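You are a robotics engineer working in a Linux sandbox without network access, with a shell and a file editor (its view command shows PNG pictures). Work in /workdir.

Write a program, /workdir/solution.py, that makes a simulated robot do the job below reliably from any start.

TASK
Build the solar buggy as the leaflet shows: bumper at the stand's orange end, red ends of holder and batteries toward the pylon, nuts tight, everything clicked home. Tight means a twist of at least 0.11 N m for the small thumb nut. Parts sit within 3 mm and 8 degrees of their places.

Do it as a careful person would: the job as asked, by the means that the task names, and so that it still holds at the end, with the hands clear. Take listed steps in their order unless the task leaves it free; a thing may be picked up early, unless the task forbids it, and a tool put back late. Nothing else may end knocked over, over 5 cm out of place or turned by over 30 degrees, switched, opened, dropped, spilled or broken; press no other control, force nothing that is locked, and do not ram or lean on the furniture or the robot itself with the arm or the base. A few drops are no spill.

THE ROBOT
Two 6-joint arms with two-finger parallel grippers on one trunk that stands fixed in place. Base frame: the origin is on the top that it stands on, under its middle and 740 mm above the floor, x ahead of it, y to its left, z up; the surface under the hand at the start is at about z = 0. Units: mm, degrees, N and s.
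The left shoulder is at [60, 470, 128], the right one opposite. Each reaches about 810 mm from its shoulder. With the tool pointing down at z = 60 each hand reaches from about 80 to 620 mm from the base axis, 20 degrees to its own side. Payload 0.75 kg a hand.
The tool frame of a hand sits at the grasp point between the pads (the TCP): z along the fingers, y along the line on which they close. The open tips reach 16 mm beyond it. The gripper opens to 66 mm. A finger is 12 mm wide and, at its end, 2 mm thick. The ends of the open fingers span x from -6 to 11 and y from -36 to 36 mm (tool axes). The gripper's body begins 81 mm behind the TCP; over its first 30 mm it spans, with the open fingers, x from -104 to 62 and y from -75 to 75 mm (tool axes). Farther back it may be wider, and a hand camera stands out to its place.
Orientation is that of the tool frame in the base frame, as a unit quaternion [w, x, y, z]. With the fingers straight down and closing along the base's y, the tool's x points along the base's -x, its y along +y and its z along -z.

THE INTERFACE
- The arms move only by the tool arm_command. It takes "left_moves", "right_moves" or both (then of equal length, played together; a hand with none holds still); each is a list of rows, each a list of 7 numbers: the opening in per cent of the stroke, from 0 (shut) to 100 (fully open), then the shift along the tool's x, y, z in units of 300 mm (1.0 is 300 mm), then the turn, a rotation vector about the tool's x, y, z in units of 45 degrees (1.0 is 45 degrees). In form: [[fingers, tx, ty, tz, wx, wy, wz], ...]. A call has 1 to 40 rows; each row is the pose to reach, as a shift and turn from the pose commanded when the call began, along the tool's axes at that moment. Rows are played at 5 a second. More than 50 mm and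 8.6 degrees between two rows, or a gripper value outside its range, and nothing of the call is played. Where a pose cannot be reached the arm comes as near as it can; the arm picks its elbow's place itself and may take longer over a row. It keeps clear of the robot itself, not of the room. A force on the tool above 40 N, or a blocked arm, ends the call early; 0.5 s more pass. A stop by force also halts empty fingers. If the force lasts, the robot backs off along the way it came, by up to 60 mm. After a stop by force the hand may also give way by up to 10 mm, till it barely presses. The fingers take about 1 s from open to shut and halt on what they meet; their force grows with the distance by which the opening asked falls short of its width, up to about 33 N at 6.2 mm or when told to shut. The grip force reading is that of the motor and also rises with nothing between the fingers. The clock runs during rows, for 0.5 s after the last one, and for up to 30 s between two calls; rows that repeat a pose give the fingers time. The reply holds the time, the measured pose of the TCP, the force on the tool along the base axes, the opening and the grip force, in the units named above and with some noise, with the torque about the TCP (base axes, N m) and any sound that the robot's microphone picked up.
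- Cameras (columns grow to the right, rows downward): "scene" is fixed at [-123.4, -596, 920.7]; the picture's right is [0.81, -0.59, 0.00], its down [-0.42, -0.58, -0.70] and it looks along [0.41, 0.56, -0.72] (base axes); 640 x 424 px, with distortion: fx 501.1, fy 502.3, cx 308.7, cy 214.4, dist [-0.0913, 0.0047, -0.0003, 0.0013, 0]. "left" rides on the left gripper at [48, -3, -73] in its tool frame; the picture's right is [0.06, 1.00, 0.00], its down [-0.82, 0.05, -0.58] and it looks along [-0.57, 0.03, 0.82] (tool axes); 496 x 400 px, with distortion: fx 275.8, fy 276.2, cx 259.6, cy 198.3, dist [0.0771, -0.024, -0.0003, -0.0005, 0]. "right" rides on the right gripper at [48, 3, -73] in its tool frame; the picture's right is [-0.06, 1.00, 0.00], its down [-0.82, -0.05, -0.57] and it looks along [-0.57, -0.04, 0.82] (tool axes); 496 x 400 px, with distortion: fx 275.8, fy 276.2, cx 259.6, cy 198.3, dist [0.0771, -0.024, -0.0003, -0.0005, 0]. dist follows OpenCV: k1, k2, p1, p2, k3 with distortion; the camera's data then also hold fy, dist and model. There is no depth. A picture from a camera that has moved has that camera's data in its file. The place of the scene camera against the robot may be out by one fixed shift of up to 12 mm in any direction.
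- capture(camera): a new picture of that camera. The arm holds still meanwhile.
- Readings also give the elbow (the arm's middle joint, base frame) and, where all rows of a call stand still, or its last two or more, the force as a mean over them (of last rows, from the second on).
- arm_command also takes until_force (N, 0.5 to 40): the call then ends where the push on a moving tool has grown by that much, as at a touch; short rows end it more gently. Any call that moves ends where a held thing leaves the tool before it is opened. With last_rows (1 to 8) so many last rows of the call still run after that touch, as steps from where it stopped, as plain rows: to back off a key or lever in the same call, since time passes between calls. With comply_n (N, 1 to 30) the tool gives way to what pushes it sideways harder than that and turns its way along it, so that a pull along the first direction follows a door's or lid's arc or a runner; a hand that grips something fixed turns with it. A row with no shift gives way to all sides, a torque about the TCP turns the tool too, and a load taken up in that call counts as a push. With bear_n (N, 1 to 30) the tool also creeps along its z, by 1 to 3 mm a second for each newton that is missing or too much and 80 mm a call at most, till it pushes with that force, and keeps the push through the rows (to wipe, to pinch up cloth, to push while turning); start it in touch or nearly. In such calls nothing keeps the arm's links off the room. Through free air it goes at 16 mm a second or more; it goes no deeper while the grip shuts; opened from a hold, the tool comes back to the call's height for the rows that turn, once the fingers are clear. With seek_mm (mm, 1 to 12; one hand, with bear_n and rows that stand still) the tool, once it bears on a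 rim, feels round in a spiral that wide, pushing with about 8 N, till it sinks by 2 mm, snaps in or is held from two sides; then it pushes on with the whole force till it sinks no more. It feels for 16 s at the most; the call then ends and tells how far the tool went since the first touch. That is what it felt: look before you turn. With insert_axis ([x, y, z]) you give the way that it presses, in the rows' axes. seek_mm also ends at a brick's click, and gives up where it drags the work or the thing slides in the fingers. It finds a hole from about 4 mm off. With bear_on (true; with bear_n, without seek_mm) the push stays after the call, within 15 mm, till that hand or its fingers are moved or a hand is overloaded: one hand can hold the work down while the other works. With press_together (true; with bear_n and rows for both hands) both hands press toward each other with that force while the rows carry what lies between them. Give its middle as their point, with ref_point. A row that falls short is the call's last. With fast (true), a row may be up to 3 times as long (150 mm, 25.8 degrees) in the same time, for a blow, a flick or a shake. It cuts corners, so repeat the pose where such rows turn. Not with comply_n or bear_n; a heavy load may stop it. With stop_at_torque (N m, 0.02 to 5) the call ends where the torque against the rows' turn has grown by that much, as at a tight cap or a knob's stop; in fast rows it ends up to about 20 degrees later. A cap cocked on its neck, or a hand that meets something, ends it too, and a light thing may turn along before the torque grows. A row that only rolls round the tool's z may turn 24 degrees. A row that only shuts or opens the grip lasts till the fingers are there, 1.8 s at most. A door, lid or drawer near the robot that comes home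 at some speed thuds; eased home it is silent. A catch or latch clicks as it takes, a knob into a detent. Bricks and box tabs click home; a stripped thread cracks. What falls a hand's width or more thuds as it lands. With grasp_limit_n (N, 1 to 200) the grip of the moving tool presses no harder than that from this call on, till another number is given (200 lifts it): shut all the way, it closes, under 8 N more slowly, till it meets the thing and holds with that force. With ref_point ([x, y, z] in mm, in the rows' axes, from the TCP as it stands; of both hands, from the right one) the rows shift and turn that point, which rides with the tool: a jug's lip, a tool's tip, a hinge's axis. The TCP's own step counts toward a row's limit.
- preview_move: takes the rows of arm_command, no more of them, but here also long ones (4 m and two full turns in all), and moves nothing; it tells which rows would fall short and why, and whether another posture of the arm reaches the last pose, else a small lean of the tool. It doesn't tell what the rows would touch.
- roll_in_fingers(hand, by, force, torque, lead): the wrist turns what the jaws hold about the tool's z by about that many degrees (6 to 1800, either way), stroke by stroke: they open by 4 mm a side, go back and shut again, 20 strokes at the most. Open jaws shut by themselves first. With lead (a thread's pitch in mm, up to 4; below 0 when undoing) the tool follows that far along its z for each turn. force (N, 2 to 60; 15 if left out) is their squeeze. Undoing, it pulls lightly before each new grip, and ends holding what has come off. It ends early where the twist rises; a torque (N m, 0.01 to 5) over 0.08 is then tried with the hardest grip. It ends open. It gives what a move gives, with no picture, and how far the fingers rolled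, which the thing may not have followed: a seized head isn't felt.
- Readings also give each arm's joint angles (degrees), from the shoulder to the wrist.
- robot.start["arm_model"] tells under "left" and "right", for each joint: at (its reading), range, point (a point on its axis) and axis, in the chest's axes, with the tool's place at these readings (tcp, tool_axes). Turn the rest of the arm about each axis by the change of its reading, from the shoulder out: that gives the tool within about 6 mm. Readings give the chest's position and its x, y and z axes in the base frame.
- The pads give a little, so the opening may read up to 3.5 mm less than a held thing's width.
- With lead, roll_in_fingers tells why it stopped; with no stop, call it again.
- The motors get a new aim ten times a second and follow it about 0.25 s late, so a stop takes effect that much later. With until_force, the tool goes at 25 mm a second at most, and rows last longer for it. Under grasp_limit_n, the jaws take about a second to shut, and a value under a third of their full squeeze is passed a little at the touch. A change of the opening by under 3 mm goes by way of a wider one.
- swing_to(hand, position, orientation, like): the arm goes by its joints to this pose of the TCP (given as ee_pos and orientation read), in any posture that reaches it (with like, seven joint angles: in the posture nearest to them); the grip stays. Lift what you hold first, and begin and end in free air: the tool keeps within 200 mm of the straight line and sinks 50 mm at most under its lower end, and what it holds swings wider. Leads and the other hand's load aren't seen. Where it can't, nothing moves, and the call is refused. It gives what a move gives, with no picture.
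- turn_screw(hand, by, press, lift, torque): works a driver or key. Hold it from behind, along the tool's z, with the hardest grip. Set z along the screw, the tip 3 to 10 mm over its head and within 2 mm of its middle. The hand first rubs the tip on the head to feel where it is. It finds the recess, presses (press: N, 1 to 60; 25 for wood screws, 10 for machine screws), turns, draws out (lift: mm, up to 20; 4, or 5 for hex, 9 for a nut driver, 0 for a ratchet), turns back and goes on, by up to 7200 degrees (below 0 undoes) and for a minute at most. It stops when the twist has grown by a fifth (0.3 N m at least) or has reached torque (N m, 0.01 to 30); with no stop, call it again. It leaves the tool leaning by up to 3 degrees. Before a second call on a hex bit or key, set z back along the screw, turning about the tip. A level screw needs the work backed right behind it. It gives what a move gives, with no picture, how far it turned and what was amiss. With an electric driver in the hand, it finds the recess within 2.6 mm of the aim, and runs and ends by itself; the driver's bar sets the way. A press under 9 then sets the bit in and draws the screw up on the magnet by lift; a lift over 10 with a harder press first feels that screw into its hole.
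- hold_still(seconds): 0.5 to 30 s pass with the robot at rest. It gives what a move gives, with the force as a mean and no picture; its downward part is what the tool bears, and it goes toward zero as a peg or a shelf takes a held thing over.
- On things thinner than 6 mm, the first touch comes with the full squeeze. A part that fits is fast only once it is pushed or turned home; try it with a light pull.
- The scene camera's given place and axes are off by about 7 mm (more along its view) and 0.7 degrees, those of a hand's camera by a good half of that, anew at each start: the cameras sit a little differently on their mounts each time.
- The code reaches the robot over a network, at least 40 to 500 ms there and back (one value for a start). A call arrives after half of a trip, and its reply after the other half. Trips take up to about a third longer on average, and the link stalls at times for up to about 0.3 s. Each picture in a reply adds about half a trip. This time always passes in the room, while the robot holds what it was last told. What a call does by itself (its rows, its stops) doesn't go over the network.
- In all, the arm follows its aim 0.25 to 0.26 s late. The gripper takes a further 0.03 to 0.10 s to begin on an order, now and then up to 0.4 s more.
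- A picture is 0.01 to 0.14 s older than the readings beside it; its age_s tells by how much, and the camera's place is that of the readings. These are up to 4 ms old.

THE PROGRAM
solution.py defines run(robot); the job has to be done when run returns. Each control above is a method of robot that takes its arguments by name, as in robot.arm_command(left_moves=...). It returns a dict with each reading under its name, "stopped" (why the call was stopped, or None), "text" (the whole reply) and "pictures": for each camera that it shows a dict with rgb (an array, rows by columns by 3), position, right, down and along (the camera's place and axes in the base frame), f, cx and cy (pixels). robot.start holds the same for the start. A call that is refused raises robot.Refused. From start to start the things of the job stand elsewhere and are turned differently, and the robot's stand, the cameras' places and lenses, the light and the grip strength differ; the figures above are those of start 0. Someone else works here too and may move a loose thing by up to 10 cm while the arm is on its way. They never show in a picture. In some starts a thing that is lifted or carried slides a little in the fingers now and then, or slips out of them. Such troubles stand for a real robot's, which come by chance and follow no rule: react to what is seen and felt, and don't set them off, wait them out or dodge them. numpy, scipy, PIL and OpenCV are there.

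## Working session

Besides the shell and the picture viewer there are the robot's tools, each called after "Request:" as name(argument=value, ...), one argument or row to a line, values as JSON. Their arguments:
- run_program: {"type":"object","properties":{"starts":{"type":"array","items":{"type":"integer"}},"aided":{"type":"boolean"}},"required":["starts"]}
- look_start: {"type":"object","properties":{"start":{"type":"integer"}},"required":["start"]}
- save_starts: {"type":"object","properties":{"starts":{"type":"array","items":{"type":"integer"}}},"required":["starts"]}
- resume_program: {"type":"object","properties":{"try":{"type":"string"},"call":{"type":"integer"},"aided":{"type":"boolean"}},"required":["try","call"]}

Start 0 reads:
time_s: 0.0
left_ee_pos: [321.3, 149.6, 217.8]
left_orientation: [-0.004, 0.001, 1.0, 0.005]
left_force: [-0.6, -0.3, 0.1]
left_ft_torque: [0.02, -0.04, 0.01]
left_finger_gap: 66.0
left_grip_force: 0.1
left_joint angles: [50.8, 11.1, 0.0, 77.6, 0.0, 92.0, 50.7]
left_elbow: [132.9, 380.1, 411.1]
right_ee_pos: [330.9, -126.7, 218.2]
right_orientation: [-0.004, -0.001, 1.0, -0.004]
right_force: [0.6, 0.1, 0.0]
right_ft_torque: [0.01, 0.03, 0.01]
right_finger_gap: 66.0
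right_grip_force: 0.1
right_joint angles: [51.7, 16.1, 0.0, 70.5, 0.0, 94.2, 51.6]
right_elbow: [147.0, -360.0, 400.0]
chest position: [0.1, 0.2, 128.0]
chest axes: [[1.0, 0.0, 0.0], [0.0, 1.0, 0.0], [0.0, 0.0, 1.0]]
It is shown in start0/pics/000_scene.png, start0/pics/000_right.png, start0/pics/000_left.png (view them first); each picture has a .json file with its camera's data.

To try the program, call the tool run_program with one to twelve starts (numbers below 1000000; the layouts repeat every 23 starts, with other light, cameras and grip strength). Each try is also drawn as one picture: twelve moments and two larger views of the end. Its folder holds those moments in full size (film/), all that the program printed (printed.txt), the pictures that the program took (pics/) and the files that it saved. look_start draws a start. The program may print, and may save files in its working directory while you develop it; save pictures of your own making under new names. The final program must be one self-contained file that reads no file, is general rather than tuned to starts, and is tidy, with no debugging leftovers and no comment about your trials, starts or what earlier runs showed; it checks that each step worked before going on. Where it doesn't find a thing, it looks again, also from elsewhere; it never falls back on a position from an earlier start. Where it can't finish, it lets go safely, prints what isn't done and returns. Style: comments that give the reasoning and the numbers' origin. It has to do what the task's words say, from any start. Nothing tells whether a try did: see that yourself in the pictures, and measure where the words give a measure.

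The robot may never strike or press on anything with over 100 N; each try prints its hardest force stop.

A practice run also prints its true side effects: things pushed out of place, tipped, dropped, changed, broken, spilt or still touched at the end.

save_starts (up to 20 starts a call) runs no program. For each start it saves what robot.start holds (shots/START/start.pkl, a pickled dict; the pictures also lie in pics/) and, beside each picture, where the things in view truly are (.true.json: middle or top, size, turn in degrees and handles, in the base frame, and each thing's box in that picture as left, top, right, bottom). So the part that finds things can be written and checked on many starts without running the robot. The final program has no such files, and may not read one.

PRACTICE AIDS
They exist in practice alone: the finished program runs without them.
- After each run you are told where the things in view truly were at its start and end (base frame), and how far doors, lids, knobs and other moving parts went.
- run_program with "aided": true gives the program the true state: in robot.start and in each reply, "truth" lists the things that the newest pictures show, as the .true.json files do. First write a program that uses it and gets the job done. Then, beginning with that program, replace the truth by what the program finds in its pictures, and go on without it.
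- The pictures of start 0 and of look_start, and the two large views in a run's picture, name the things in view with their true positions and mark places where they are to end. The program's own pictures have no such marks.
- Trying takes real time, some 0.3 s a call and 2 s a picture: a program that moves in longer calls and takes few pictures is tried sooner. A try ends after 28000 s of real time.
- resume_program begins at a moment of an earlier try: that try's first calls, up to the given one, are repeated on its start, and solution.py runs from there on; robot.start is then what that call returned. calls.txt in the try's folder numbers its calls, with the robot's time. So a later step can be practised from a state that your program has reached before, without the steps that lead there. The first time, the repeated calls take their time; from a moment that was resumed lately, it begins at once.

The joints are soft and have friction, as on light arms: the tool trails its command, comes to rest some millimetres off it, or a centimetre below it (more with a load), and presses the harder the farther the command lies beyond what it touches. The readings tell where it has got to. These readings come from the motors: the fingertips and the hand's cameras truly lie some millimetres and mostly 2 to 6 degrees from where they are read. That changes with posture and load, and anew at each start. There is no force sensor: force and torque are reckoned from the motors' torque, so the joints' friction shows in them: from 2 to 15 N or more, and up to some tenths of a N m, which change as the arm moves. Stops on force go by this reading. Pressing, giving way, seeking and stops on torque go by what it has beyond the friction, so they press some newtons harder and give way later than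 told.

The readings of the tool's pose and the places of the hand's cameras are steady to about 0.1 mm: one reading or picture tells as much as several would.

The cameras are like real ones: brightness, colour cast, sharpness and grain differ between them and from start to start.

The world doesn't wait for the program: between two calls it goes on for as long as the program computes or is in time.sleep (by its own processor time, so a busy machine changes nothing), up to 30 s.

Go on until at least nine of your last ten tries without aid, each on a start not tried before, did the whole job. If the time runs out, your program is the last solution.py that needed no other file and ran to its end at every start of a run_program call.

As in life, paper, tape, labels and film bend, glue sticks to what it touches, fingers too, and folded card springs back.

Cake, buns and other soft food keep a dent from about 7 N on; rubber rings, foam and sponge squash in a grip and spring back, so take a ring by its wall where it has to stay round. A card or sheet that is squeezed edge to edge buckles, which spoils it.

```bash
cd /workdir; ls -laR . | head -50; nproc; free -g; python3 -c "import numpy, scipy, cv2, PIL; print(numpy.__version__, scipy.__version__, cv2.__version__, PIL.__version__)"; python3 --version; pip list 2>/dev/null
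```

```text
.:
total 16
drwxr-xr-x  4 agent agent 4096 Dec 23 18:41 .
drwxr-xr-x 22 root  root  4096 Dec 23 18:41 ..
drwxr-xr-x  2 agent agent 4096 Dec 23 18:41 pics
drwxr-xr-x  3 agent agent 4096 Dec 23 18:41 start0

./pics:
total 8
drwxr-xr-x 2 agent agent 4096 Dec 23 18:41 .
drwxr-xr-x 4 agent agent 4096 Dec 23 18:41 ..

./start0:
total 12
drwxr-xr-x 3 agent agent 4096 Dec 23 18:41 .
drwxr-xr-x 4 agent agent 4096 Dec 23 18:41 ..
drwxr-xr-x 2 agent agent 4096 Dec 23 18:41 pics

./start0/pics:
total 928
drwxr-xr-x 2 agent agent   4096 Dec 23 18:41 .
drwxr-xr-x 3 agent agent   4096 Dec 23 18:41 ..
-rw-r--r-- 1 agent agent    273 Jan  1  1970 000_left.json
-rw-r--r-- 1 agent agent 290641 Jan  1  1970 000_left.png
-rw-r--r-- 1 agent agent    277 Jan  1  1970 000_right.json
-rw-r--r-- 1 agent agent 261263 Jan  1  1970 000_right.png
-rw-r--r-- 1 agent agent    276 Jan  1  1970 000_scene.json
-rw-r--r-- 1 agent agent 375005 Jan  1  1970 000_scene.png
2
               total        used        free      shared  buff/cache   available
Mem:               3           0           3           0           0           3
Swap:              0           0           0
2.3.5 1.16.1 4.12.0 12.3.0
Python 3.13.15
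```

View /workdir/start0/pics/000_scene.png

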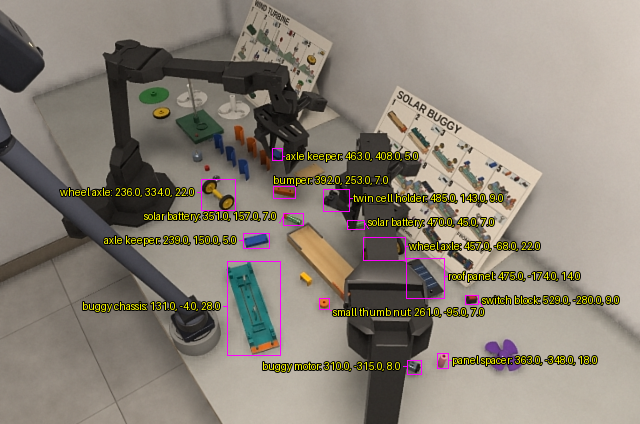

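View /workdir/start0/pics/000_right.png

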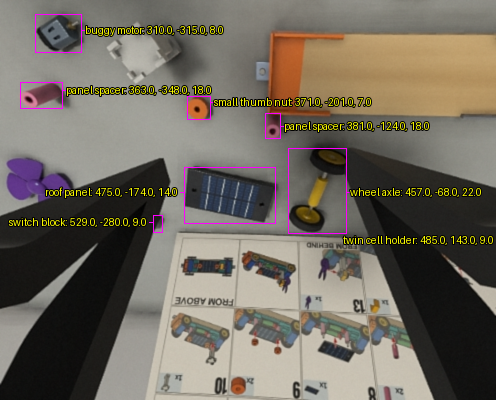

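View /workdir/start0/pics/000_left.png

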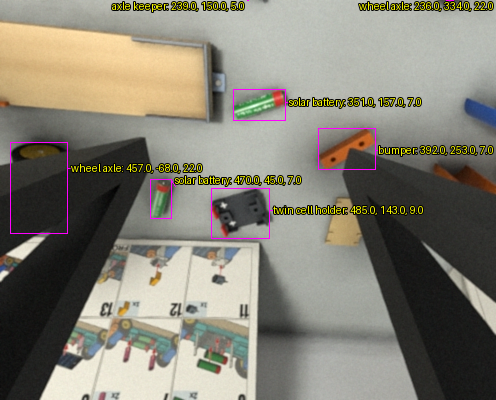

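Request:
save_starts(
  starts=[0,1,2,3,4,5,6,7,8,9,10,11,12,13,14,15,16,17,18,19],
)

```text
shots/0: start.pkl, pics/000_scene.true.json, pics/000_right.true.json, pics/000_left.true.json
shots/1: start.pkl, pics/000_scene.true.json, pics/000_right.true.json, pics/000_left.true.json
shots/2: start.pkl, pics/000_scene.true.json, pics/000_right.true.json, pics/000_left.true.json
shots/3: start.pkl, pics/000_scene.true.json, pics/000_right.true.json, pics/000_left.true.json
shots/4: start.pkl, pics/000_scene.true.json, pics/000_right.true.json, pics/000_left.true.json
shots/5: start.pkl, pics/000_scene.true.json, pics/000_right.true.json, pics/000_left.true.json
shots/6: start.pkl, pics/000_scene.true.json, pics/000_right.true.json, pics/000_left.true.json
shots/7: start.pkl, pics/000_scene.true.json, pics/000_right.true.json, pics/000_left.true.json
shots/8: start.pkl, pics/000_scene.true.json, pics/000_right.true.json, pics/000_left.true.json
shots/9: start.pkl, pics/000_scene.true.json, pics/000_right.true.json, pics/000_left.true.json
shots/10: start.pkl, pics/000_scene.true.json, pics/000_right.true.json, pics/000_left.true.json
shots/11: start.pkl, pics/000_scene.true.json, pics/000_right.true.json, pics/000_left.true.json
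shots/12: start.pkl, pics/000_scene.true.json, pics/000_right.true.json, pics/000_left.true.json
shots/13: start.pkl, pics/000_scene.true.json, pics/000_right.true.json, pics/000_left.true.json
shots/14: start.pkl, pics/000_scene.true.json, pics/000_right.true.json, pics/000_left.true.json
shots/15: start.pkl, pics/000_scene.true.json, pics/000_right.true.json, pics/000_left.true.json
shots/16: start.pkl, pics/000_scene.true.json, pics/000_right.true.json, pics/000_left.true.json
shots/17: start.pkl, pics/000_scene.true.json, pics/000_right.true.json, pics/000_left.true.json
shots/18: start.pkl, pics/000_scene.true.json, pics/000_right.true.json, pics/000_left.true.json
shots/19: start.pkl, pics/000_scene.true.json, pics/000_right.true.json, pics/000_left.true.json
```

```bash
cd /workdir; cat start0/pics/*.json; ls -R shots | head -30; ls pics | head
```

```text
{"position": [274.1, 145.8, 292.7], "right": [-0.0583, 0.9982, 0.0106], "down": [0.8206, 0.0419, 0.5699], "along": [0.5685, 0.042, -0.8216], "f": 275.8, "cx": 259.6, "cy": 198.3, "fy": 276.2, "dist": [0.0771, -0.024, -0.0003, -0.0005, 0], "model": "radial", "age_s": 0.033}{"position": [283.6, -122.9, 291.5], "right": [0.0589, 0.9982, -0.0103], "down": [0.8201, -0.0424, 0.5707], "along": [0.5693, -0.0421, -0.8211], "f": 275.8, "cx": 259.6, "cy": 198.3, "fy": 276.2, "dist": [0.0771, -0.024, -0.0003, -0.0005, 0], "model": "radial", "age_s": 0.048}{"position": [-123.4, -596.0, 920.7], "right": [0.8066, -0.5912, 0.0], "down": [-0.4227, -0.5767, -0.6991], "along": [0.4133, 0.5638, -0.7151], "f": 501.1, "cx": 308.7, "cy": 214.4, "fy": 502.3, "dist": [-0.0913, 0.0047, -0.0003, 0.0013, 0], "model": "radial", "age_s": 0.065}shots:
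0
1
10
11
12
13
14
15
16
17
18
19
2
3
4
5
6
7
8
9

shots/0:
pics
start.pkl

shots/0/pics:
000_left.json
000_left.png
000_left.true.json
```

```bash
cd /workdir; python3 -c "
import json,pickle
for c in ['scene','left','right']:
    d=json.load(open(f'shots/0/pics/000_{c}.true.json'))
    print(c,type(d))
    if c=='scene':
        for t in (d if isinstance(d,list) else d.items()): print(t)
s=pickle.load(open('shots/0/start.pkl','rb'))
for k,v in s.items():
    if k!='pictures': print(k,v)
print(s['pictures']['left'].keys())
"
```

```text
scene <class 'dict'>
('time_s', 0.0)
('things', [{'name': 'buggy chassis', 'centre': [131.0, -4.0, 28.0], 'size': [232.0, 58.0, 55.0], 'yaw': -107.0, 'tilt': 0, 'foot_top_z': [0.0, 55.0], 'box': [227, 261, 280, 355]}, {'name': 'wheel axle', 'centre': [457.0, -68.0, 22.0], 'size': [44.0, 91.0, 43.0], 'yaw': 79.0, 'tilt': 0, 'foot_top_z': [0.0, 43.0], 'box': [363, 237, 405, 260]}, {'name': 'wheel axle', 'centre': [236.0, 334.0, 22.0], 'size': [44.0, 91.0, 43.0], 'yaw': 5.0, 'tilt': 0, 'foot_top_z': [0.0, 43.0], 'box': [201, 179, 235, 210]}, {'name': 'panel spacer', 'centre': [381.0, -124.0, 18.0], 'size': [14.0, 14.0, 36.0], 'yaw': -143.0, 'tilt': 0, 'foot_top_z': [0.0, 36.0]}, {'name': 'panel spacer', 'centre': [363.0, -348.0, 18.0], 'size': [14.0, 14.0, 36.0], 'yaw': 139.0, 'tilt': 0, 'foot_top_z': [0.0, 36.0], 'box': [437, 353, 448, 368]}, {'name': 'roof panel', 'centre': [475.0, -174.0, 14.0], 'size': [104.0, 56.0, 4.0], 'yaw': -101.0, 'tilt': 0, 'foot_top_z': [12.0, 16.0], 'box': [406, 258, 444, 298]}, {'name': 'buggy motor', 'centre': [310.0, -315.0, 8.0], 'size': [20.0, 15.0, 40.0], 'yaw': -155.0, 'tilt': 90, 'foot_top_z': [0.0, 15.0], 'box': [407, 360, 421, 374]}, {'name': 'axle keeper', 'centre': [239.0, 150.0, 5.0], 'size': [24.0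, 56.0, 10.0], 'yaw': -107.0, 'tilt': 0, 'foot_top_z': [0.0, 10.0], 'box': [243, 233, 269, 248]}, {'name': 'axle keeper', 'centre': [463.0, 408.0, 5.0], 'size': [24.0, 56.0, 10.0], 'yaw': -172.0, 'tilt': 0, 'foot_top_z': [0.0, 10.0], 'box': [272, 148, 282, 160]}, {'name': 'bumper', 'centre': [392.0, 253.0, 7.0], 'size': [14.0, 56.0, 14.0], 'yaw': -142.0, 'tilt': 0, 'foot_top_z': [0.0, 14.0], 'box': [273, 186, 295, 198]}, {'name': 'twin cell holder', 'centre': [485.0, 143.0, 9.0], 'size': [59.0, 50.0, 18.0], 'yaw': 113.0, 'tilt': 0, 'foot_top_z': [0.0, 18.0], 'box': [323, 189, 349, 211]}, {'name': 'solar battery', 'centre': [470.0, 45.0, 7.0], 'size': [50.0, 14.0, 14.0], 'yaw': -18.0, 'tilt': 0, 'foot_top_z': [0.0, 14.0], 'box': [347, 220, 364, 229]}, {'name': 'solar battery', 'centre': [351.0, 157.0, 7.0], 'size': [50.0, 14.0, 14.0], 'yaw': -68.0, 'tilt': 0, 'foot_top_z': [0.0, 14.0], 'box': [283, 213, 303, 225]}, {'name': 'switch block', 'centre': [529.0, -280.0, 9.0], 'size': [12.0, 22.0, 18.0], 'yaw': -120.0, 'tilt': 0, 'foot_top_z': [0.0, 18.0], 'box': [465, 295, 478, 304]}, {'name': 'small thumb nut', 'centre': [261.0, -95.0, 7.0], 'size': [21.0, 21.0, 13.0], 'yaw': -117.0, 'tilt': 0, 'foot_top_z': [0.0, 13.0], 'box': [319, 298, 329, 309]}, {'name': 'small thumb nut', 'centre': [371.0, -201.0, 7.0], 'size': [21.0, 21.0, 13.0], 'yaw': -34.0, 'tilt': 0, 'foot_top_z': [0.0, 13.0]}])
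left <class 'dict'>
right <class 'dict'>
stopped None
text time_s: 0.0
left_ee_pos: [321.3, 149.6, 217.8]
left_orientation: [-0.004, 0.001, 1.0, 0.005]
left_force: [-0.6, -0.3, 0.1]
left_ft_torque: [0.02, -0.04, 0.01]
left_finger_gap: 66.0
left_grip_force: 0.1
left_joint angles: [50.8, 11.1, 0.0, 77.6, 0.0, 92.0, 50.7]
left_elbow: [132.9, 380.1, 411.1]
right_ee_pos: [330.9, -126.7, 218.2]
right_orientation: [-0.004, -0.001, 1.0, -0.004]
right_force: [0.6, 0.1, 0.0]
right_ft_torque: [0.01, 0.03, 0.01]
right_finger_gap: 66.0
right_grip_force: 0.1
right_joint angles: [51.7, 16.1, 0.0, 70.5, 0.0, 94.2, 51.6]
right_elbow: [147.0, -360.0, 400.0]
chest position: [0.1, 0.2, 128.0]
chest axes: [[1.0, 0.0, 0.0], [0.0, 1.0, 0.0], [0.0, 0.0, 1.0]]
time_s 0.0
left_ee_pos [321.3, 149.6, 217.8]
left_orientation [-0.004, 0.001, 1.0, 0.005]
left_force [-0.6, -0.3, 0.1]
left_ft_torque [0.02, -0.04, 0.01]
left_finger_gap 66.0
left_grip_force 0.1
left_joint angles [50.8, 11.1, 0.0, 77.6, 0.0, 92.0, 50.7]
left_elbow [132.9, 380.1, 411.1]
right_ee_pos [330.9, -126.7, 218.2]
right_orientation [-0.004, -0.001, 1.0, -0.004]
right_force [0.6, 0.1, 0.0]
right_ft_torque [0.01, 0.03, 0.01]
right_finger_gap 66.0
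right_grip_force 0.1
right_joint angles [51.7, 16.1, 0.0, 70.5, 0.0, 94.2, 51.6]
right_elbow [147.0, -360.0, 400.0]
chest position [0.1, 0.2, 128.0]
chest axes [[1.0, 0.0, 0.0], [0.0, 1.0, 0.0], [0.0, 0.0, 1.0]]
arm_model {'left': {'at': [50.8, 11.12, 0.0, 77.64, 0.03, 92.04, 50.68], 'range': [[-175.0, 175.0], [-104.0, 70.0], [0.0, 0.0], [2.0, 178.0], [-175.0, 175.0], [-105.0, 126.0], [-175.0, 175.0]], 'point': [[60.0, 470.0, -48.0], [60.0, 470.0, 0.0], [60.0, 470.0, 0.0], [133.5, 379.9, 282.9], [259.8, 224.9, 287.3], [323.0, 147.4, 289.4], [322.1, 148.5, 184.7]], 'axis': [[0.0, 0.0, -1.0], [0.775, 0.632, 0.0], [0.0, 0.0, 0.0], [0.775, 0.632, 0.0], [-0.6318, 0.7748, -0.0217], [0.775, 0.632, -0.0006], [0.0093, -0.0105, 0.9999]], 'slides': [False, False, False, False, False, False, False], 'tcp': [321.3, 149.5, 89.7], 'tool_axes': [[-1.0, 0.0014, 0.0085], [0.0015, 0.9999, 0.0105], [-0.0085, 0.0105, -0.9999]]}, 'right': {'at': [51.72, 16.05, 0.0, 70.52, 0.03, 94.16, 51.62], 'range': [[-175.0, 175.0], [-104.0, 70.0], [0.0, 0.0], [2.0, 178.0], [-175.0, 175.0], [-105.0, 126.0], [-175.0, 175.0]], 'point': [[60.0, -470.0, -48.0], [60.0, -470.0, 0.0], [60.0, -470.0, 0.0], [146.8, -360.0, 271.9], [270.5, -203.2, 283.9], [332.4, -124.9, 289.8], [331.5, -125.9, 185.1]], 'axis': [[0.0, 0.0, 1.0], [-0.785, 0.6195, 0.0], [0.0, 0.0, 0.0], [-0.785, 0.6195, 0.0], [0.6184, 0.7836, 0.0599], [-0.785, 0.6195, 0.0006], [-0.0083, -0.0096, -0.9999]], 'slides': [False, False, False, False, False, False, False], 'tcp': [330.8, -126.8, 90.1], 'tool_axes': [[-1.0, -0.001, 0.0075], [-0.0011, 1.0, -0.0096], [-0.0075, -0.0096, -0.9999]]}}
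dict_keys(['position', 'right', 'down', 'along', 'f', 'cx', 'cy', 'fy', 'dist', 'model', 'age_s', 'rgb'])
```

View /workdir/shots/1/pics/000_scene.png

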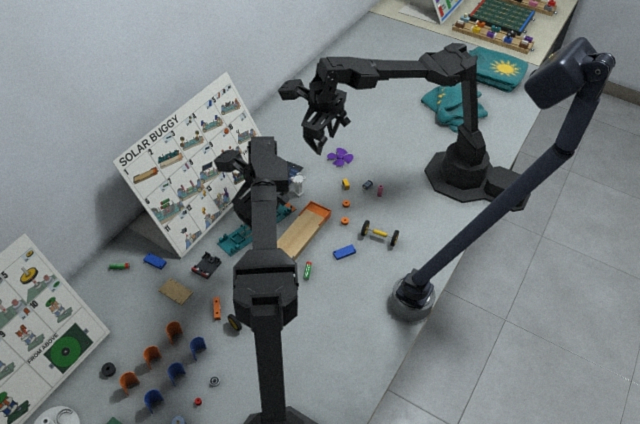

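```bash
cd /workdir; mkdir -p tmp; cat > tmp/mont.py <<'E'
import sys,cv2,numpy as np
def mont(files,out,cols=2,scale=1.0):
    ims=[cv2.imread(f) if isinstance(f,str) else f for f in files]
    h=max(i.shape[0] for i in ims); w=max(i.shape[1] for i in ims)
    rows=(len(ims)+cols-1)//cols
    M=np.zeros((rows*h,cols*w,3),np.uint8)
    for k,i in enumerate(ims):
        M[k//cols*h:k//cols*h+i.shape[0],k%cols*w:k%cols*w+i.shape[1]]=i
    if scale!=1: M=cv2.resize(M,None,fx=scale,fy=scale,interpolation=cv2.INTER_AREA if scale<1 else cv2.INTER_CUBIC)
    cv2.imwrite(out,M)
if __name__=='__main__':
    mont(sys.argv[4:],sys.argv[1],int(sys.argv[2]),float(sys.argv[3]))
E
python3 tmp/mont.py tmp/m.png 3 0.9 shots/{2,3,4,5,6,7}/pics/000_scene.png
python3 - <<'E'
import json,pickle
for s in range(20):
    d={}
    st=pickle.load(open(f'/workdir/shots/{s}/start.pkl','rb'))
    print(s, st['pictures']['scene']['position'], st['left_ee_pos'], st['right_ee_pos'], st['chest position'], st['arm_model']['left']['point'][0], st['pictures']['left']['f'], st['pictures']['left']['rgb'].shape, st['pictures']['scene']['rgb'].shape)
E
```

```text
0 [-123.4 -596.   920.7] [321.3, 149.6, 217.8] [330.9, -126.7, 218.2] [0.1, 0.2, 128.0] [60.0, 470.0, -48.0] 275.8 (400, 496, 3) (424, 640, 3)
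1 [-154.5  715.4 1108.6] [334.5, 117.6, 217.2] [329.4, -129.4, 260.7] [0.1, 0.0, 128.1] [60.0, 470.0, -48.0] 275.8 (400, 496, 3) (424, 640, 3)
2 [ -701.3 -1119.9  1018.1] [327.3, 136.1, 217.9] [330.6, -126.0, 217.6] [-0.0, -0.1, 127.9] [60.0, 470.0, -48.0] 275.8 (400, 496, 3) (424, 640, 3)
3 [ -88.7  813.6 1014.5] [343.8, 87.4, 216.8] [356.0, -219.4, 218.7] [-0.1, -0.0, 128.0] [60.0, 470.0, -48.0] 275.8 (400, 496, 3) (424, 640, 3)
4 [ 83.  448.1 951.1] [320.1, 152.7, 218.1] [337.6, -106.7, 256.9] [0.1, -0.1, 127.9] [60.0, 470.0, -48.0] 275.8 (400, 496, 3) (424, 640, 3)
5 [ 126.2 -747.2  621.5] [338.5, 246.4, 245.0] [338.6, -103.6, 216.9] [0.1, -0.0, 128.0] [60.0, 470.0, -48.0] 275.8 (400, 496, 3) (424, 640, 3)
6 [   8.5  123.3 1029.9] [289.4, 22.1, 216.4] [304.7, -287.9, 329.1] [-0.0, -0.0, 128.0] [60.0, 470.0, -48.0] 275.8 (400, 496, 3) (424, 640, 3)
7 [-160.5  618.2 1112.2] [326.5, 137.5, 217.2] [332.1, -122.8, 216.9] [-0.1, -0.1, 128.0] [60.0, 470.0, -48.0] 275.8 (400, 496, 3) (424, 640, 3)
8 [-186.6  586.4  700.3] [352.2, 39.1, 215.9] [312.9, -374.4, 332.4] [-0.1, -0.1, 127.9] [60.0, 470.0, -48.0] 275.8 (400, 496, 3) (424, 640, 3)
9 [-239.8 -627.1  734. ] [349.8, 229.7, 218.7] [353.3, -31.8, 215.9] [0.1, -0.1, 127.9] [60.0, 470.0, -48.0] 275.8 (400, 496, 3) (424, 640, 3)
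10 [-659.  1109.2  958.8] [331.0, 127.2, 217.7] [332.5, -122.6, 265.4] [-0.1, 0.1, 128.1] [60.0, 470.0, -48.0] 275.8 (400, 496, 3) (424, 640, 3)
11 [-267.4 -932.5  962.1] [416.7, 288.9, 217.4] [345.3, -77.3, 216.8] [0.2, -0.1, 128.1] [60.0, 470.0, -48.0] 275.8 (400, 496, 3) (424, 640, 3)
12 [-401.9  700.4 1095.7] [309.2, 174.5, 263.4] [328.1, -134.7, 255.2] [0.0, -0.2, 127.9] [60.0, 470.0, -48.0] 275.8 (400, 496, 3) (424, 640, 3)
13 [-140.5  615.9 1186.7] [326.5, 138.7, 239.6] [340.8, -97.1, 259.0] [0.3, -0.1, 127.9] [60.0, 470.0, -48.0] 275.8 (400, 496, 3) (424, 640, 3)
14 [ -87.6  264.1 1353.4] [330.4, 257.3, 273.2] [339.3, -102.2, 217.2] [-0.1, -0.1, 128.1] [60.0, 470.0, -48.0] 275.8 (400, 496, 3) (424, 640, 3)
15 [ -7.3 534.3 909.5] [346.6, 74.2, 217.2] [346.6, -234.6, 238.9] [0.1, 0.0, 128.0] [60.0, 470.0, -48.0] 275.8 (400, 496, 3) (424, 640, 3)
16 [-155.1 -521.1  831.6] [350.2, 55.0, 216.4] [417.0, -310.1, 218.1] [0.0, 0.0, 127.9] [60.0, 470.0, -48.0] 275.8 (400, 496, 3) (424, 640, 3)
17 [ -53.5  687.6 1229.7] [334.7, 116.7, 217.2] [316.9, -158.0, 247.5] [-0.2, -0.1, 128.1] [60.0, 470.0, -48.0] 275.8 (400, 496, 3) (424, 640, 3)
18 [-309.3 -969.7 1391.2] [339.1, 103.5, 217.4] [297.5, -192.9, 291.6] [-0.1, -0.1, 128.0] [60.0, 470.0, -48.0] 275.8 (400, 496, 3) (424, 640, 3)
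19 [-308.3  828.3 1018.5] [361.9, 210.6, 218.0] [334.1, -116.8, 217.4] [-0.1, -0.3, 128.1] [60.0, 470.0, -48.0] 275.8 (400, 496, 3) (424, 640, 3)
```

View /workdir/tmp/m.png

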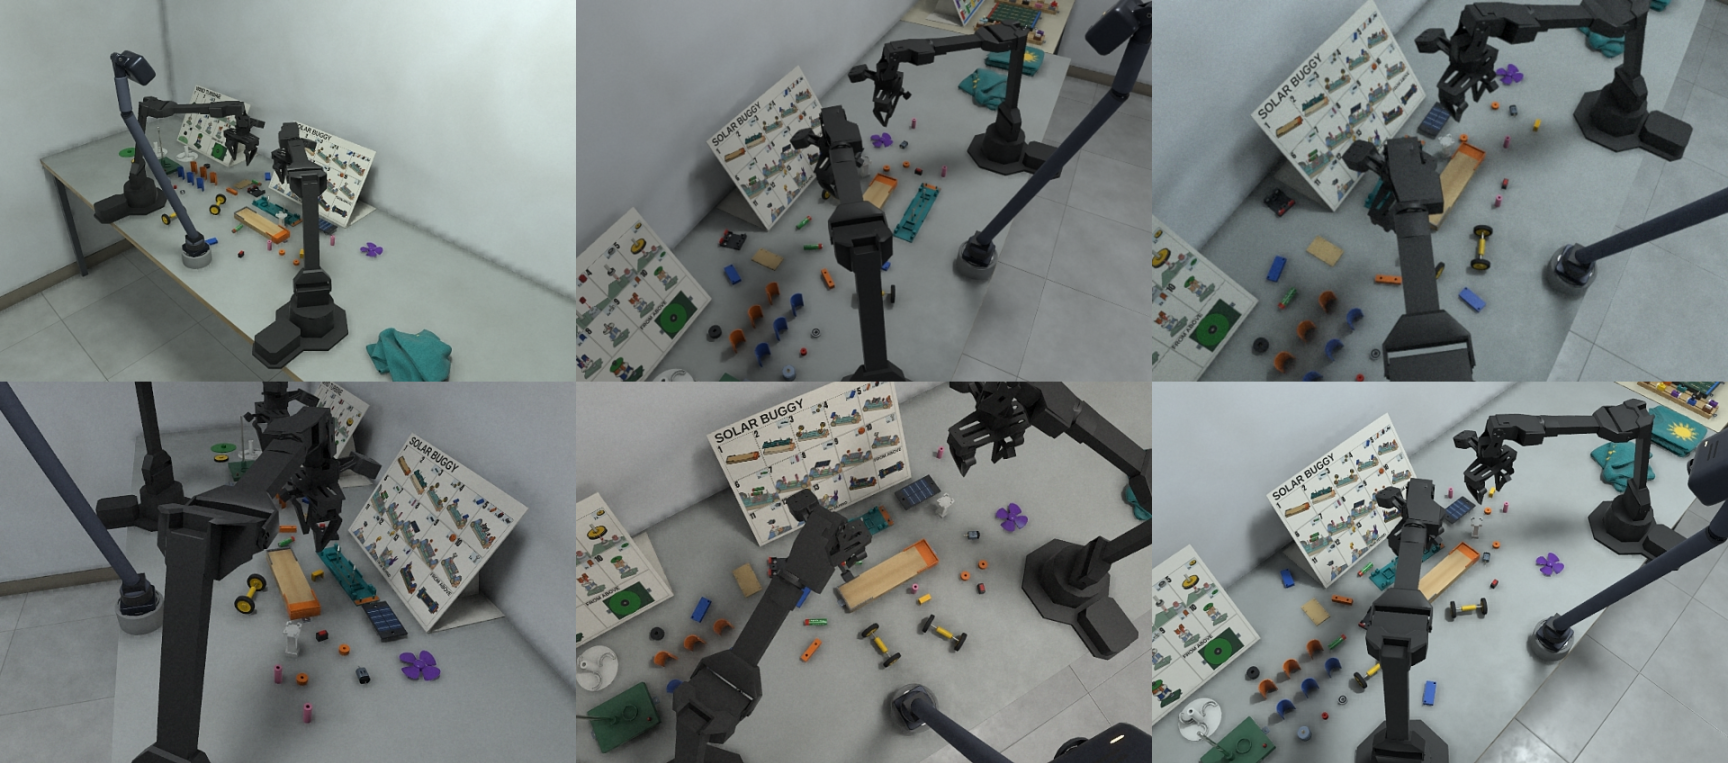

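```bash
cd /workdir; python3 - <<'E'
import json,collections
for s in range(20):
    row=[]
    for c in ['scene','left','right']:
        d=json.load(open(f'shots/{s}/pics/000_{c}.true.json'))
        row.append(len(d['things']))
    print(s,row, list(d.keys()))
names=collections.Counter()
ex={}
for s in range(20):
    for c in ['scene','left','right']:
        d=json.load(open(f'shots/{s}/pics/000_{c}.true.json'))
        for t in d['things']:
            names[t['name']]+=1; ex[t['name']]=t
for n in names: print(n,names[n],ex[n])
E
```

```text
0 [16, 16, 16] ['time_s', 'things']
1 [16, 16, 16] ['time_s', 'things']
2 [16, 16, 16] ['time_s', 'things']
3 [16, 16, 16] ['time_s', 'things']
4 [16, 16, 16] ['time_s', 'things']
5 [16, 16, 16] ['time_s', 'things']
6 [16, 16, 16] ['time_s', 'things']
7 [16, 16, 16] ['time_s', 'things']
8 [16, 16, 16] ['time_s', 'things']
9 [16, 16, 16] ['time_s', 'things']
10 [16, 16, 16] ['time_s', 'things']
11 [16, 16, 16] ['time_s', 'things']
12 [16, 16, 16] ['time_s', 'things']
13 [16, 16, 16] ['time_s', 'things']
14 [16, 16, 16] ['time_s', 'things']
15 [16, 16, 16] ['time_s', 'things']
16 [16, 16, 16] ['time_s', 'things']
17 [16, 16, 16] ['time_s', 'things']
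18 [16, 16, 16] ['time_s', 'things']
19 [16, 16, 16] ['time_s', 'things']
buggy chassis 60 {'name': 'buggy chassis', 'centre': [455.0, 40.0, 28.0], 'size': [232.0, 58.0, 55.0], 'yaw': -90.0, 'tilt': 0, 'foot_top_z': [0.0, 55.0], 'box': [280, 123, 500, 194]}
wheel axle 117 {'name': 'wheel axle', 'centre': [260.0, 281.0, 22.0], 'size': [44.0, 91.0, 43.0], 'yaw': 121.0, 'tilt': 0, 'foot_top_z': [0.0, 43.0]}
panel spacer 117 {'name': 'panel spacer', 'centre': [311.0, -273.0, 18.0], 'size': [14.0, 14.0, 36.0], 'yaw': 56.0, 'tilt': 0, 'foot_top_z': [0.0, 36.0], 'box': [12, 31, 59, 60]}
roof panel 60 {'name': 'roof panel', 'centre': [483.0, -144.0, 14.0], 'size': [104.0, 56.0, 4.0], 'yaw': -88.0, 'tilt': 0, 'foot_top_z': [12.0, 16.0], 'box': [179, 171, 272, 218]}
buggy motor 57 {'name': 'buggy motor', 'centre': [442.0, -239.0, 8.0], 'size': [20.0, 15.0, 40.0], 'yaw': 153.0, 'tilt': 90, 'foot_top_z': [0.0, 15.0], 'box': [147, 165, 159, 177]}
axle keeper 120 {'name': 'axle keeper', 'centre': [214.0, 115.0, 5.0], 'size': [24.0, 56.0, 10.0], 'yaw': 76.0, 'tilt': 0, 'foot_top_z': [0.0, 10.0]}
bumper 57 {'name': 'bumper', 'centre': [267.0, 390.0, 7.0], 'size': [14.0, 56.0, 14.0], 'yaw': 147.0, 'tilt': 0, 'foot_top_z': [0.0, 14.0]}
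twin cell holder 60 {'name': 'twin cell holder', 'centre': [482.0, 211.0, 9.0], 'size': [59.0, 50.0, 18.0], 'yaw': -106.0, 'tilt': 0, 'foot_top_z': [0.0, 18.0], 'box': [487, 140, 520, 183]}
solar battery 120 {'name': 'solar battery', 'centre': [519.0, 417.0, 7.0], 'size': [50.0, 14.0, 14.0], 'yaw': 17.0, 'tilt': 0, 'foot_top_z': [0.0, 14.0]}
switch block 60 {'name': 'switch block', 'centre': [384.0, -195.0, 9.0], 'size': [12.0, 22.0, 18.0], 'yaw': 57.0, 'tilt': 0, 'foot_top_z': [0.0, 18.0], 'box': [153, 106, 175, 135]}
small thumb nut 117 {'name': 'small thumb nut', 'centre': [150.0, -270.0, 7.0], 'size': [21.0, 21.0, 13.0], 'yaw': 125.0, 'tilt': 0, 'foot_top_z': [0.0, 13.0]}
motor pylon 15 {'name': 'motor pylon', 'centre': [382.0, -168.0, 34.0], 'size': [32.0, 28.0, 67.0], 'yaw': 81.0, 'tilt': 0, 'foot_top_z': [0.0, 67.0], 'box': [256, 113, 292, 157]}
```

Request:
look_start(
  start=6,
)

```text
time_s: 0.0
left_ee_pos: [289.4, 22.1, 216.4]
left_orientation: [-0.003, 0.0, 1.0, 0.006]
left_force: [-0.4, 0.7, 0.8]
left_ft_torque: [0.03, -0.01, 0.03]
left_finger_gap: 65.9
left_grip_force: 0.2
left_joint angles: [62.9, 33.3, 0.0, 43.2, 0.1, 104.3, 62.8]
left_elbow: [158.1, 279.0, 346.1]
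right_ee_pos: [304.7, -287.9, 329.1]
right_orientation: [-0.003, 0.0, 1.0, -0.003]
right_force: [0.3, 0.3, 0.9]
right_ft_torque: [0.0, 0.0, -0.01]
right_finger_gap: 65.9
right_grip_force: 0.1
right_joint angles: [36.8, -7.0, 0.0, 78.4, -0.1, 109.1, 36.7]
right_elbow: [78.1, -456.8, 432.9]
chest position: [-0.0, -0.0, 128.0]
chest axes: [[1.0, 0.0, 0.0], [0.0, 1.0, 0.0], [0.0, 0.0, 1.0]]
pictures: runs/002_start6/pics/000_scene.png, runs/002_start6/pics/000_right.png, runs/002_start6/pics/000_left.png
```

```bash
cd /workdir; cat > tmp/cam.py <<'E'
import numpy as np, cv2, json, pickle
def K(p): return np.array([[p['f'],0,p['cx']],[0,p.get('fy',p['f']),p['cy']],[0,0,1.]])
def R(p): return np.array([p['right'],p['down'],p['along']],float).T
def ray(p,uv):
    n=cv2.undistortPoints(np.array(uv,float).reshape(-1,1,2),K(p),np.array(p['dist'],float)).reshape(-1,2)
    d=np.c_[n,np.ones(len(n))]@R(p).T
    return d/np.linalg.norm(d,axis=1)[:,None]
def onz(p,uv,z=0):
    d=ray(p,uv); o=np.array(p['position'],float)
    return o+d*((z-o[2])/d[:,2])[:,None]
def proj(p,X):
    X=(np.array(X,float).reshape(-1,3)-p['position'])@R(p)
    return cv2.projectPoints(X,np.zeros(3),np.zeros(3),K(p),np.array(p['dist'],float))[0].reshape(-1,2)
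E
cd tmp; python3 - <<'E'
from cam import *
s=pickle.load(open('../shots/0/start.pkl','rb'))['pictures']
a=onz(s['left'],[(258,240)]);b=onz(s['right'],[(176,233)]);print(a,b)
print(onz(s['scene'],[(489,288)]))
# top corners: along the plane y=const
for uv,y in (((398,87),a[0,1]),((570,171),b[0,1])):
    d=ray(s['scene'],[uv])[0];o=s['scene']['position'];print(o+d*(y-o[1])/d[1])
E
```

```text
[[549.60304135 162.72563572   0.        ]] [[ 538.78542479 -258.51609565    0.        ]]
[[ 601.12770816 -300.64751069    0.        ]]
[711.95163108 162.72563572 248.21708794]
[ 872.14512326 -258.51609565  183.19808325]
```

```bash
cd /workdir; cat > solution.py <<'E'
import numpy as np
from scipy.spatial.transform import Rotation as Rot
def pose(r,h):
    q=r[h+'_orientation']; return np.array(r[h+'_ee_pos'],float), Rot.from_quat([q[1],q[2],q[3],q[0]]).as_matrix()
DOWN=np.diag([-1.,1,-1])
def run(robot):
    st={'r':robot.start}
    def go(h,p,Rm,g=100):
        p0,R0=pose(st['r'],h)
        d=R0.T@(np.array(p)-p0); w=Rot.from_matrix(R0.T@Rm).as_rotvec(degrees=True)
        n=int(max(1,np.ceil(np.linalg.norm(d)/40),np.ceil(np.linalg.norm(w)/8)))
        rows=[[g,*(d*k/n/300),*(w*k/n/45)] for k in range(1,n+1)]
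        st['r']=r=robot.arm_command(**{h+'_moves':rows+[rows[-1]]})
        print(h,np.round(p),r[h+'_ee_pos'],r['stopped'],list(r['pictures']))
        return r
    n=np.array([np.sin(np.radians(57)),0,-np.cos(np.radians(57))]); up=np.array([np.cos(np.radians(57)),0,np.sin(np.radians(57))])
    Rm=Rot.from_euler('y',-22,degrees=True).as_matrix()@DOWN
    go('left',[300,300,250],DOWN)
    first=True
    for h,ys in (('right',[-210,-130,-50]),('left',[110,30])):
      for y in ys:
        for s in (215,135,55):
            cam=np.array([545,y,0])+up*s-n*150
            r=go(h,cam-Rm@np.array([48,0,-73]),Rm)
            if first: print(r['text']); first=False
            r=robot.capture(camera=h)
      go(h,[300,-300 if h=='right' else 300,250],DOWN)
    print(r['text'])
E
```

```text
(no output)
```

Request:
run_program(
  starts=[0],
)

```text
start 0: the program ran to its end; ended at 44 s after 33 calls; force stops 0; side effects: none; picture: runs/003_start0/film.png
truly, at the start (base frame, mm): buggy chassis middle [131.0, -4.0, 28.0], turned -107.0 degrees; wheel axle middle [457.0, -68.0, 22.0], turned 79.0 degrees; wheel axle middle [236.0, 334.0, 22.0], turned 5.0 degrees; panel spacer middle [381.0, -124.0, 18.0], turned -143.0 degrees; panel spacer middle [363.0, -348.0, 18.0], turned 139.0 degrees; roof panel middle [475.0, -174.0, 14.0], turned -101.0 degrees; buggy motor middle [310.0, -315.0, 8.0], turned -155.0 degrees; axle keeper middle [239.0, 150.0, 5.0], turned -107.0 degrees; axle keeper middle [463.0, 408.0, 5.0], turned -172.0 degrees; bumper middle [392.0, 253.0, 7.0], turned -142.0 degrees; twin cell holder middle [485.0, 143.0, 9.0], turned 113.0 degrees; solar battery middle [470.0, 45.0, 7.0], turned -18.0 degrees; solar battery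 middle [351.0, 157.0, 7.0], turned -68.0 degrees; switch block middle [529.0, -280.0, 9.0], turned -120.0 degrees; small thumb nut middle [261.0, -95.0, 7.0], turned -117.0 degrees; small thumb nut middle [371.0, -201.0, 7.0], turned -34.0 degrees
truly, at the end (base frame, mm): buggy chassis middle [131.0, -4.0, 28.0], turned -107.0 degrees; wheel axle middle [457.0, -68.0, 22.0], turned 79.0 degrees; wheel axle middle [236.0, 334.0, 22.0], turned 5.0 degrees; panel spacer middle [381.0, -124.0, 18.0], turned -143.0 degrees; panel spacer middle [363.0, -348.0, 18.0], turned 139.0 degrees; roof panel middle [475.0, -174.0, 14.0], turned -101.0 degrees; buggy motor middle [310.0, -315.0, 8.0], turned -155.0 degrees; axle keeper middle [239.0, 150.0, 5.0], turned -107.0 degrees; axle keeper middle [463.0, 408.0, 5.0], turned -172.0 degrees; bumper middle [392.0, 253.0, 7.0], turned -142.0 degrees; twin cell holder middle [485.0, 143.0, 9.0], turned 113.0 degrees; solar battery middle [470.0, 45.0, 7.0], turned -18.0 degrees; solar battery middle [351.0, 157.0, 7.0], turned -68.0 degrees; switch block middle [529.0, -280.0, 9.0], turned -120.0 degrees; small thumb nut middle [261.0, -95.0, 7.0], turned -117.0 degrees; small thumb nut middle [371.0, -201.0, 7.0], turned -34.0 degrees
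left [300 300 250] [302.1, 298.1, 247.6] None []
right [ 608. -210.  212.] [606.7, -209.5, 214.3] None []
time_s: 4.4
left_ee_pos: [301.6, 298.5, 247.4]
left_orientation: [-0.003, 0.001, 1.0, 0.0]
left_force: [4.1, -4.2, 2.3]
left_ft_torque: [0.0, -0.05, 0.02]
left_finger_gap: 66.0
left_grip_force: 0.2
left_joint angles: [35.2, -11.7, 0.0, 99.2, 0.2, 92.8, 35.1]
left_elbow: [58.0, 472.0, 434.0]
right_ee_pos: [606.7, -209.5, 214.3]
right_orientation: [0.189, 0.003, 0.982, 0.004]
right_force: [-8.9, -5.4, -2.6]
right_ft_torque: [0.11, -0.17, 0.05]
right_finger_gap: 66.0
right_grip_force: 0.0
right_joint angles: [28.7, 47.4, 0.0, 20.6, -9.9, 92.6, 26.8]
right_elbow: [289.0, -344.8, 287.1]
right joints allow a turn about the tool's z of: [150.0, -200.0]
chest position: [0.1, 0.2, 128.0]
chest axes: [[1.0, 0.0, 0.0], [0.0, 1.0, 0.0], [0.0, 0.0, 1.0]]
right [ 565. -210.  145.] [567.0, -211.5, 125.8] None []
right [ 521. -210.   78.] [521.9, -209.0, 79.8] None []
right [ 608. -130.  212.] [585.5, -150.0, 201.0] None []
right [ 565. -130.  145.] [565.8, -129.4, 125.3] None []
right [ 521. -130.   78.] [521.0, -129.9, 80.7] None []
right [608. -50. 212.] [561.9, -93.4, 163.7] None []
right [565. -50. 145.] [562.8, -92.0, 165.4] None []
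right [521. -50.  78.] [521.0, -50.4, 59.5] None []
right [ 300 -300  250] [298.3, -301.1, 253.3] None []
left [608. 110. 212.] [547.1, 148.7, 223.1] None []
left [565. 110. 145.] [566.0, 110.3, 146.6] None []
left [521. 110.  78.] [519.7, 110.4, 58.6] None []
left [608.  30. 212.] [554.6, 78.7, 141.9] None []
left [565.  30. 145.] [554.5, 77.7, 141.5] None []
left [521.  30.  78.] [520.3, 29.4, 73.1] None []
left [300 300 250] [300.9, 298.2, 250.4] None []
taken
```

```bash
cd /workdir; ls runs/003_start0 runs/003_start0/pics | head -60; head -8 runs/003_start0/calls.txt; python3 - <<'E'
import glob,cv2,sys
sys.path.insert(0,'tmp')
from mont import mont
fs=sorted(glob.glob('runs/003_start0/pics/*.png'))
fs=[f for f in fs if '000_' not in f]
mont([cv2.rotate(cv2.imread(f),cv2.ROTATE_180) for f in fs],'tmp/m.png',4,0.8)
E
```

```text
runs/003_start0:
calls.txt
film
film.png
pics
printed.txt
solution.py

runs/003_start0/pics:
000_left.json
000_left.png
000_right.json
000_right.png
000_scene.json
000_scene.png
003_right.json
003_right.png
006_right.json
006_right.png
008_right.json
008_right.png
011_right.json
011_right.png
013_right.json
013_right.png
015_right.json
015_right.png
018_right.json
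018_right.png
020_right.json
020_right.png
022_right.json
022_right.png
026_left.json
026_left.png
029_left.json
029_left.png
031_left.json
031_left.png
033_left.json
033_left.png
036_left.json
036_left.png
038_left.json
038_left.png
1 1.7 s arm_command
2 4.4 s arm_command
3 4.9 s capture
4 6.8 s arm_command
5 7.3 s capture
6 9.0 s arm_command
7 9.5 s capture
8 11.9 s arm_command
```

View /workdir/tmp/m.png

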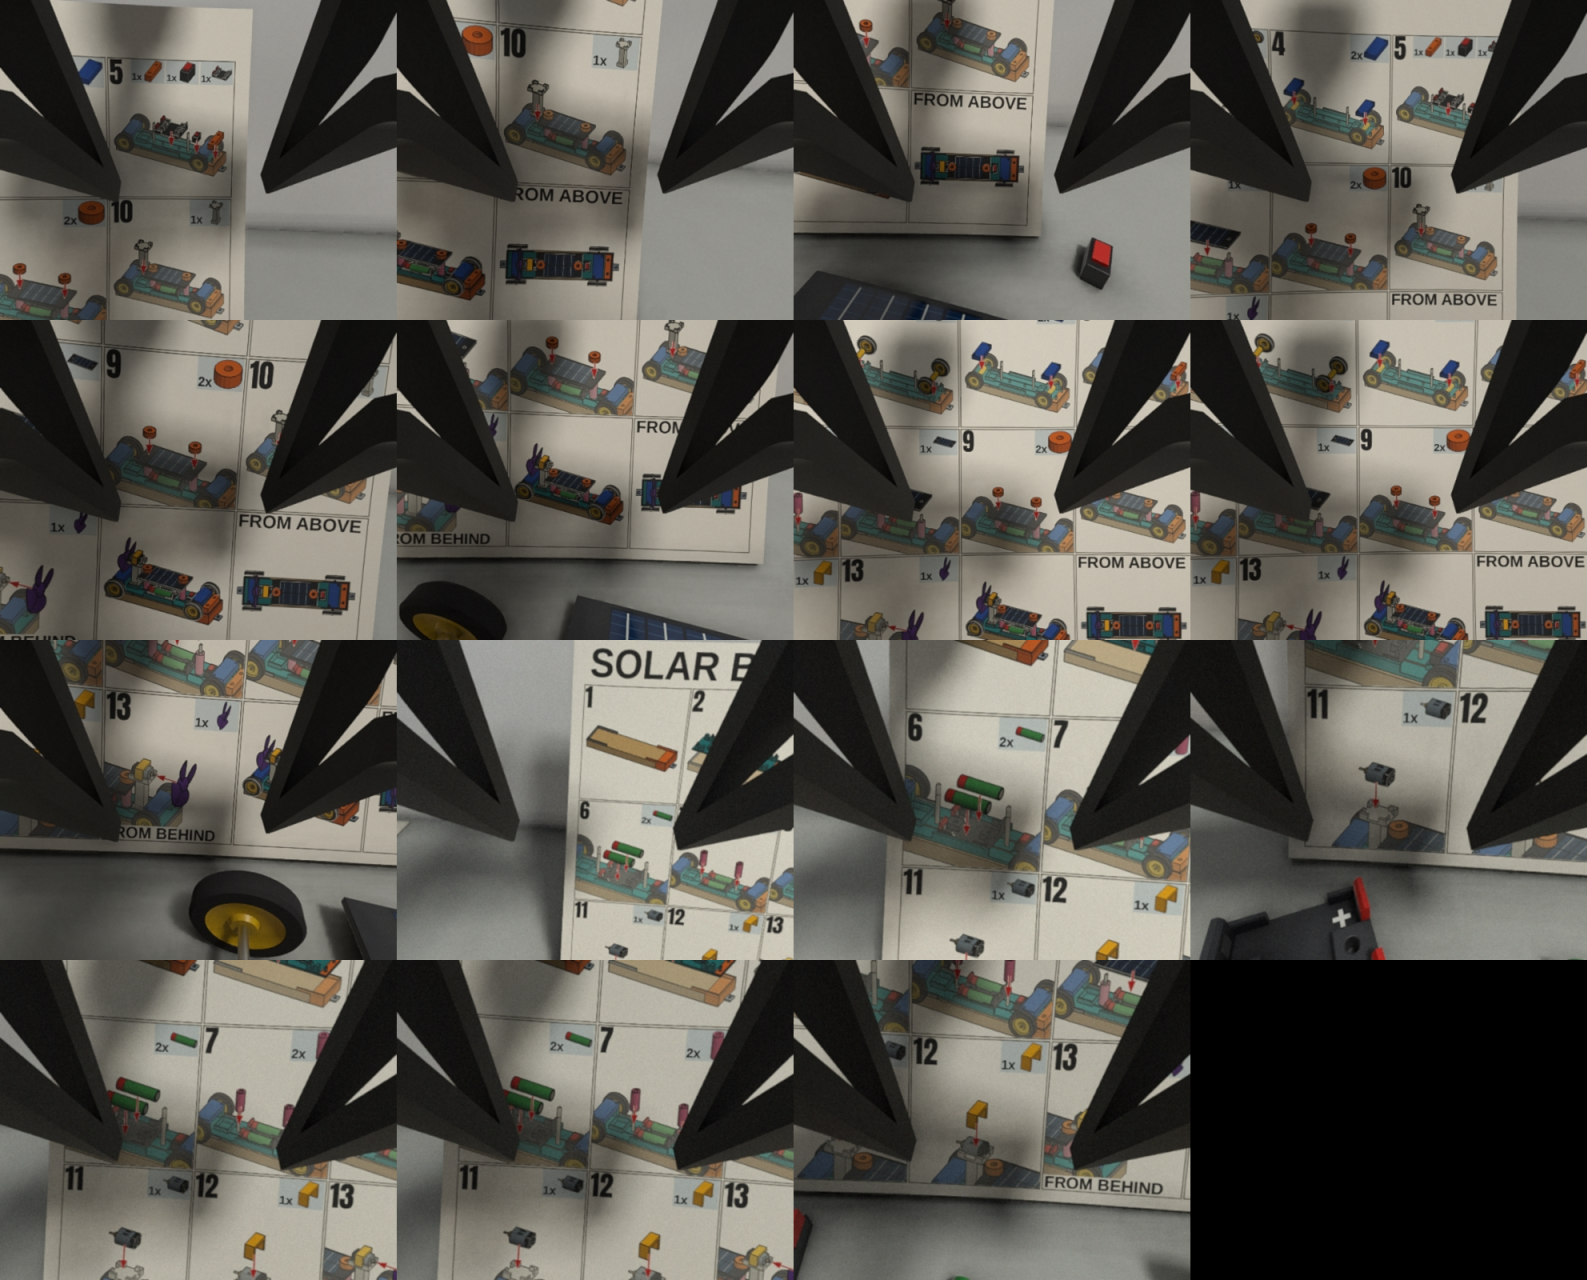

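```bash
cd /workdir; python3 - <<'E'
import glob,cv2,sys,numpy as np
sys.path.insert(0,'tmp')
from mont import mont
def c(f,x,y,w=170,h=150,s=3):
    i=cv2.rotate(cv2.imread('runs/003_start0/pics/'+f+'.png'),cv2.ROTATE_180)[y:y+h,x:x+w]
    i=np.clip(i.astype(float)*230/np.percentile(i,95),0,255).astype(np.uint8)
    return cv2.resize(i,None,fx=s,fy=s,interpolation=cv2.INTER_CUBIC)
mont([c('003_right',130,80),c('006_right',120,250),c('006_right',120,90),c('015_right',135,130),c('022_right',100,110),c('031_left',130,120),c('038_left',150,150),c('029_left',130,150),c('011_right',90,50)],'tmp/m.png',3,1)
i=cv2.imread('runs/003_start0/film.png');print(i.shape)
E
```

```text
(1000, 1280, 3)
```

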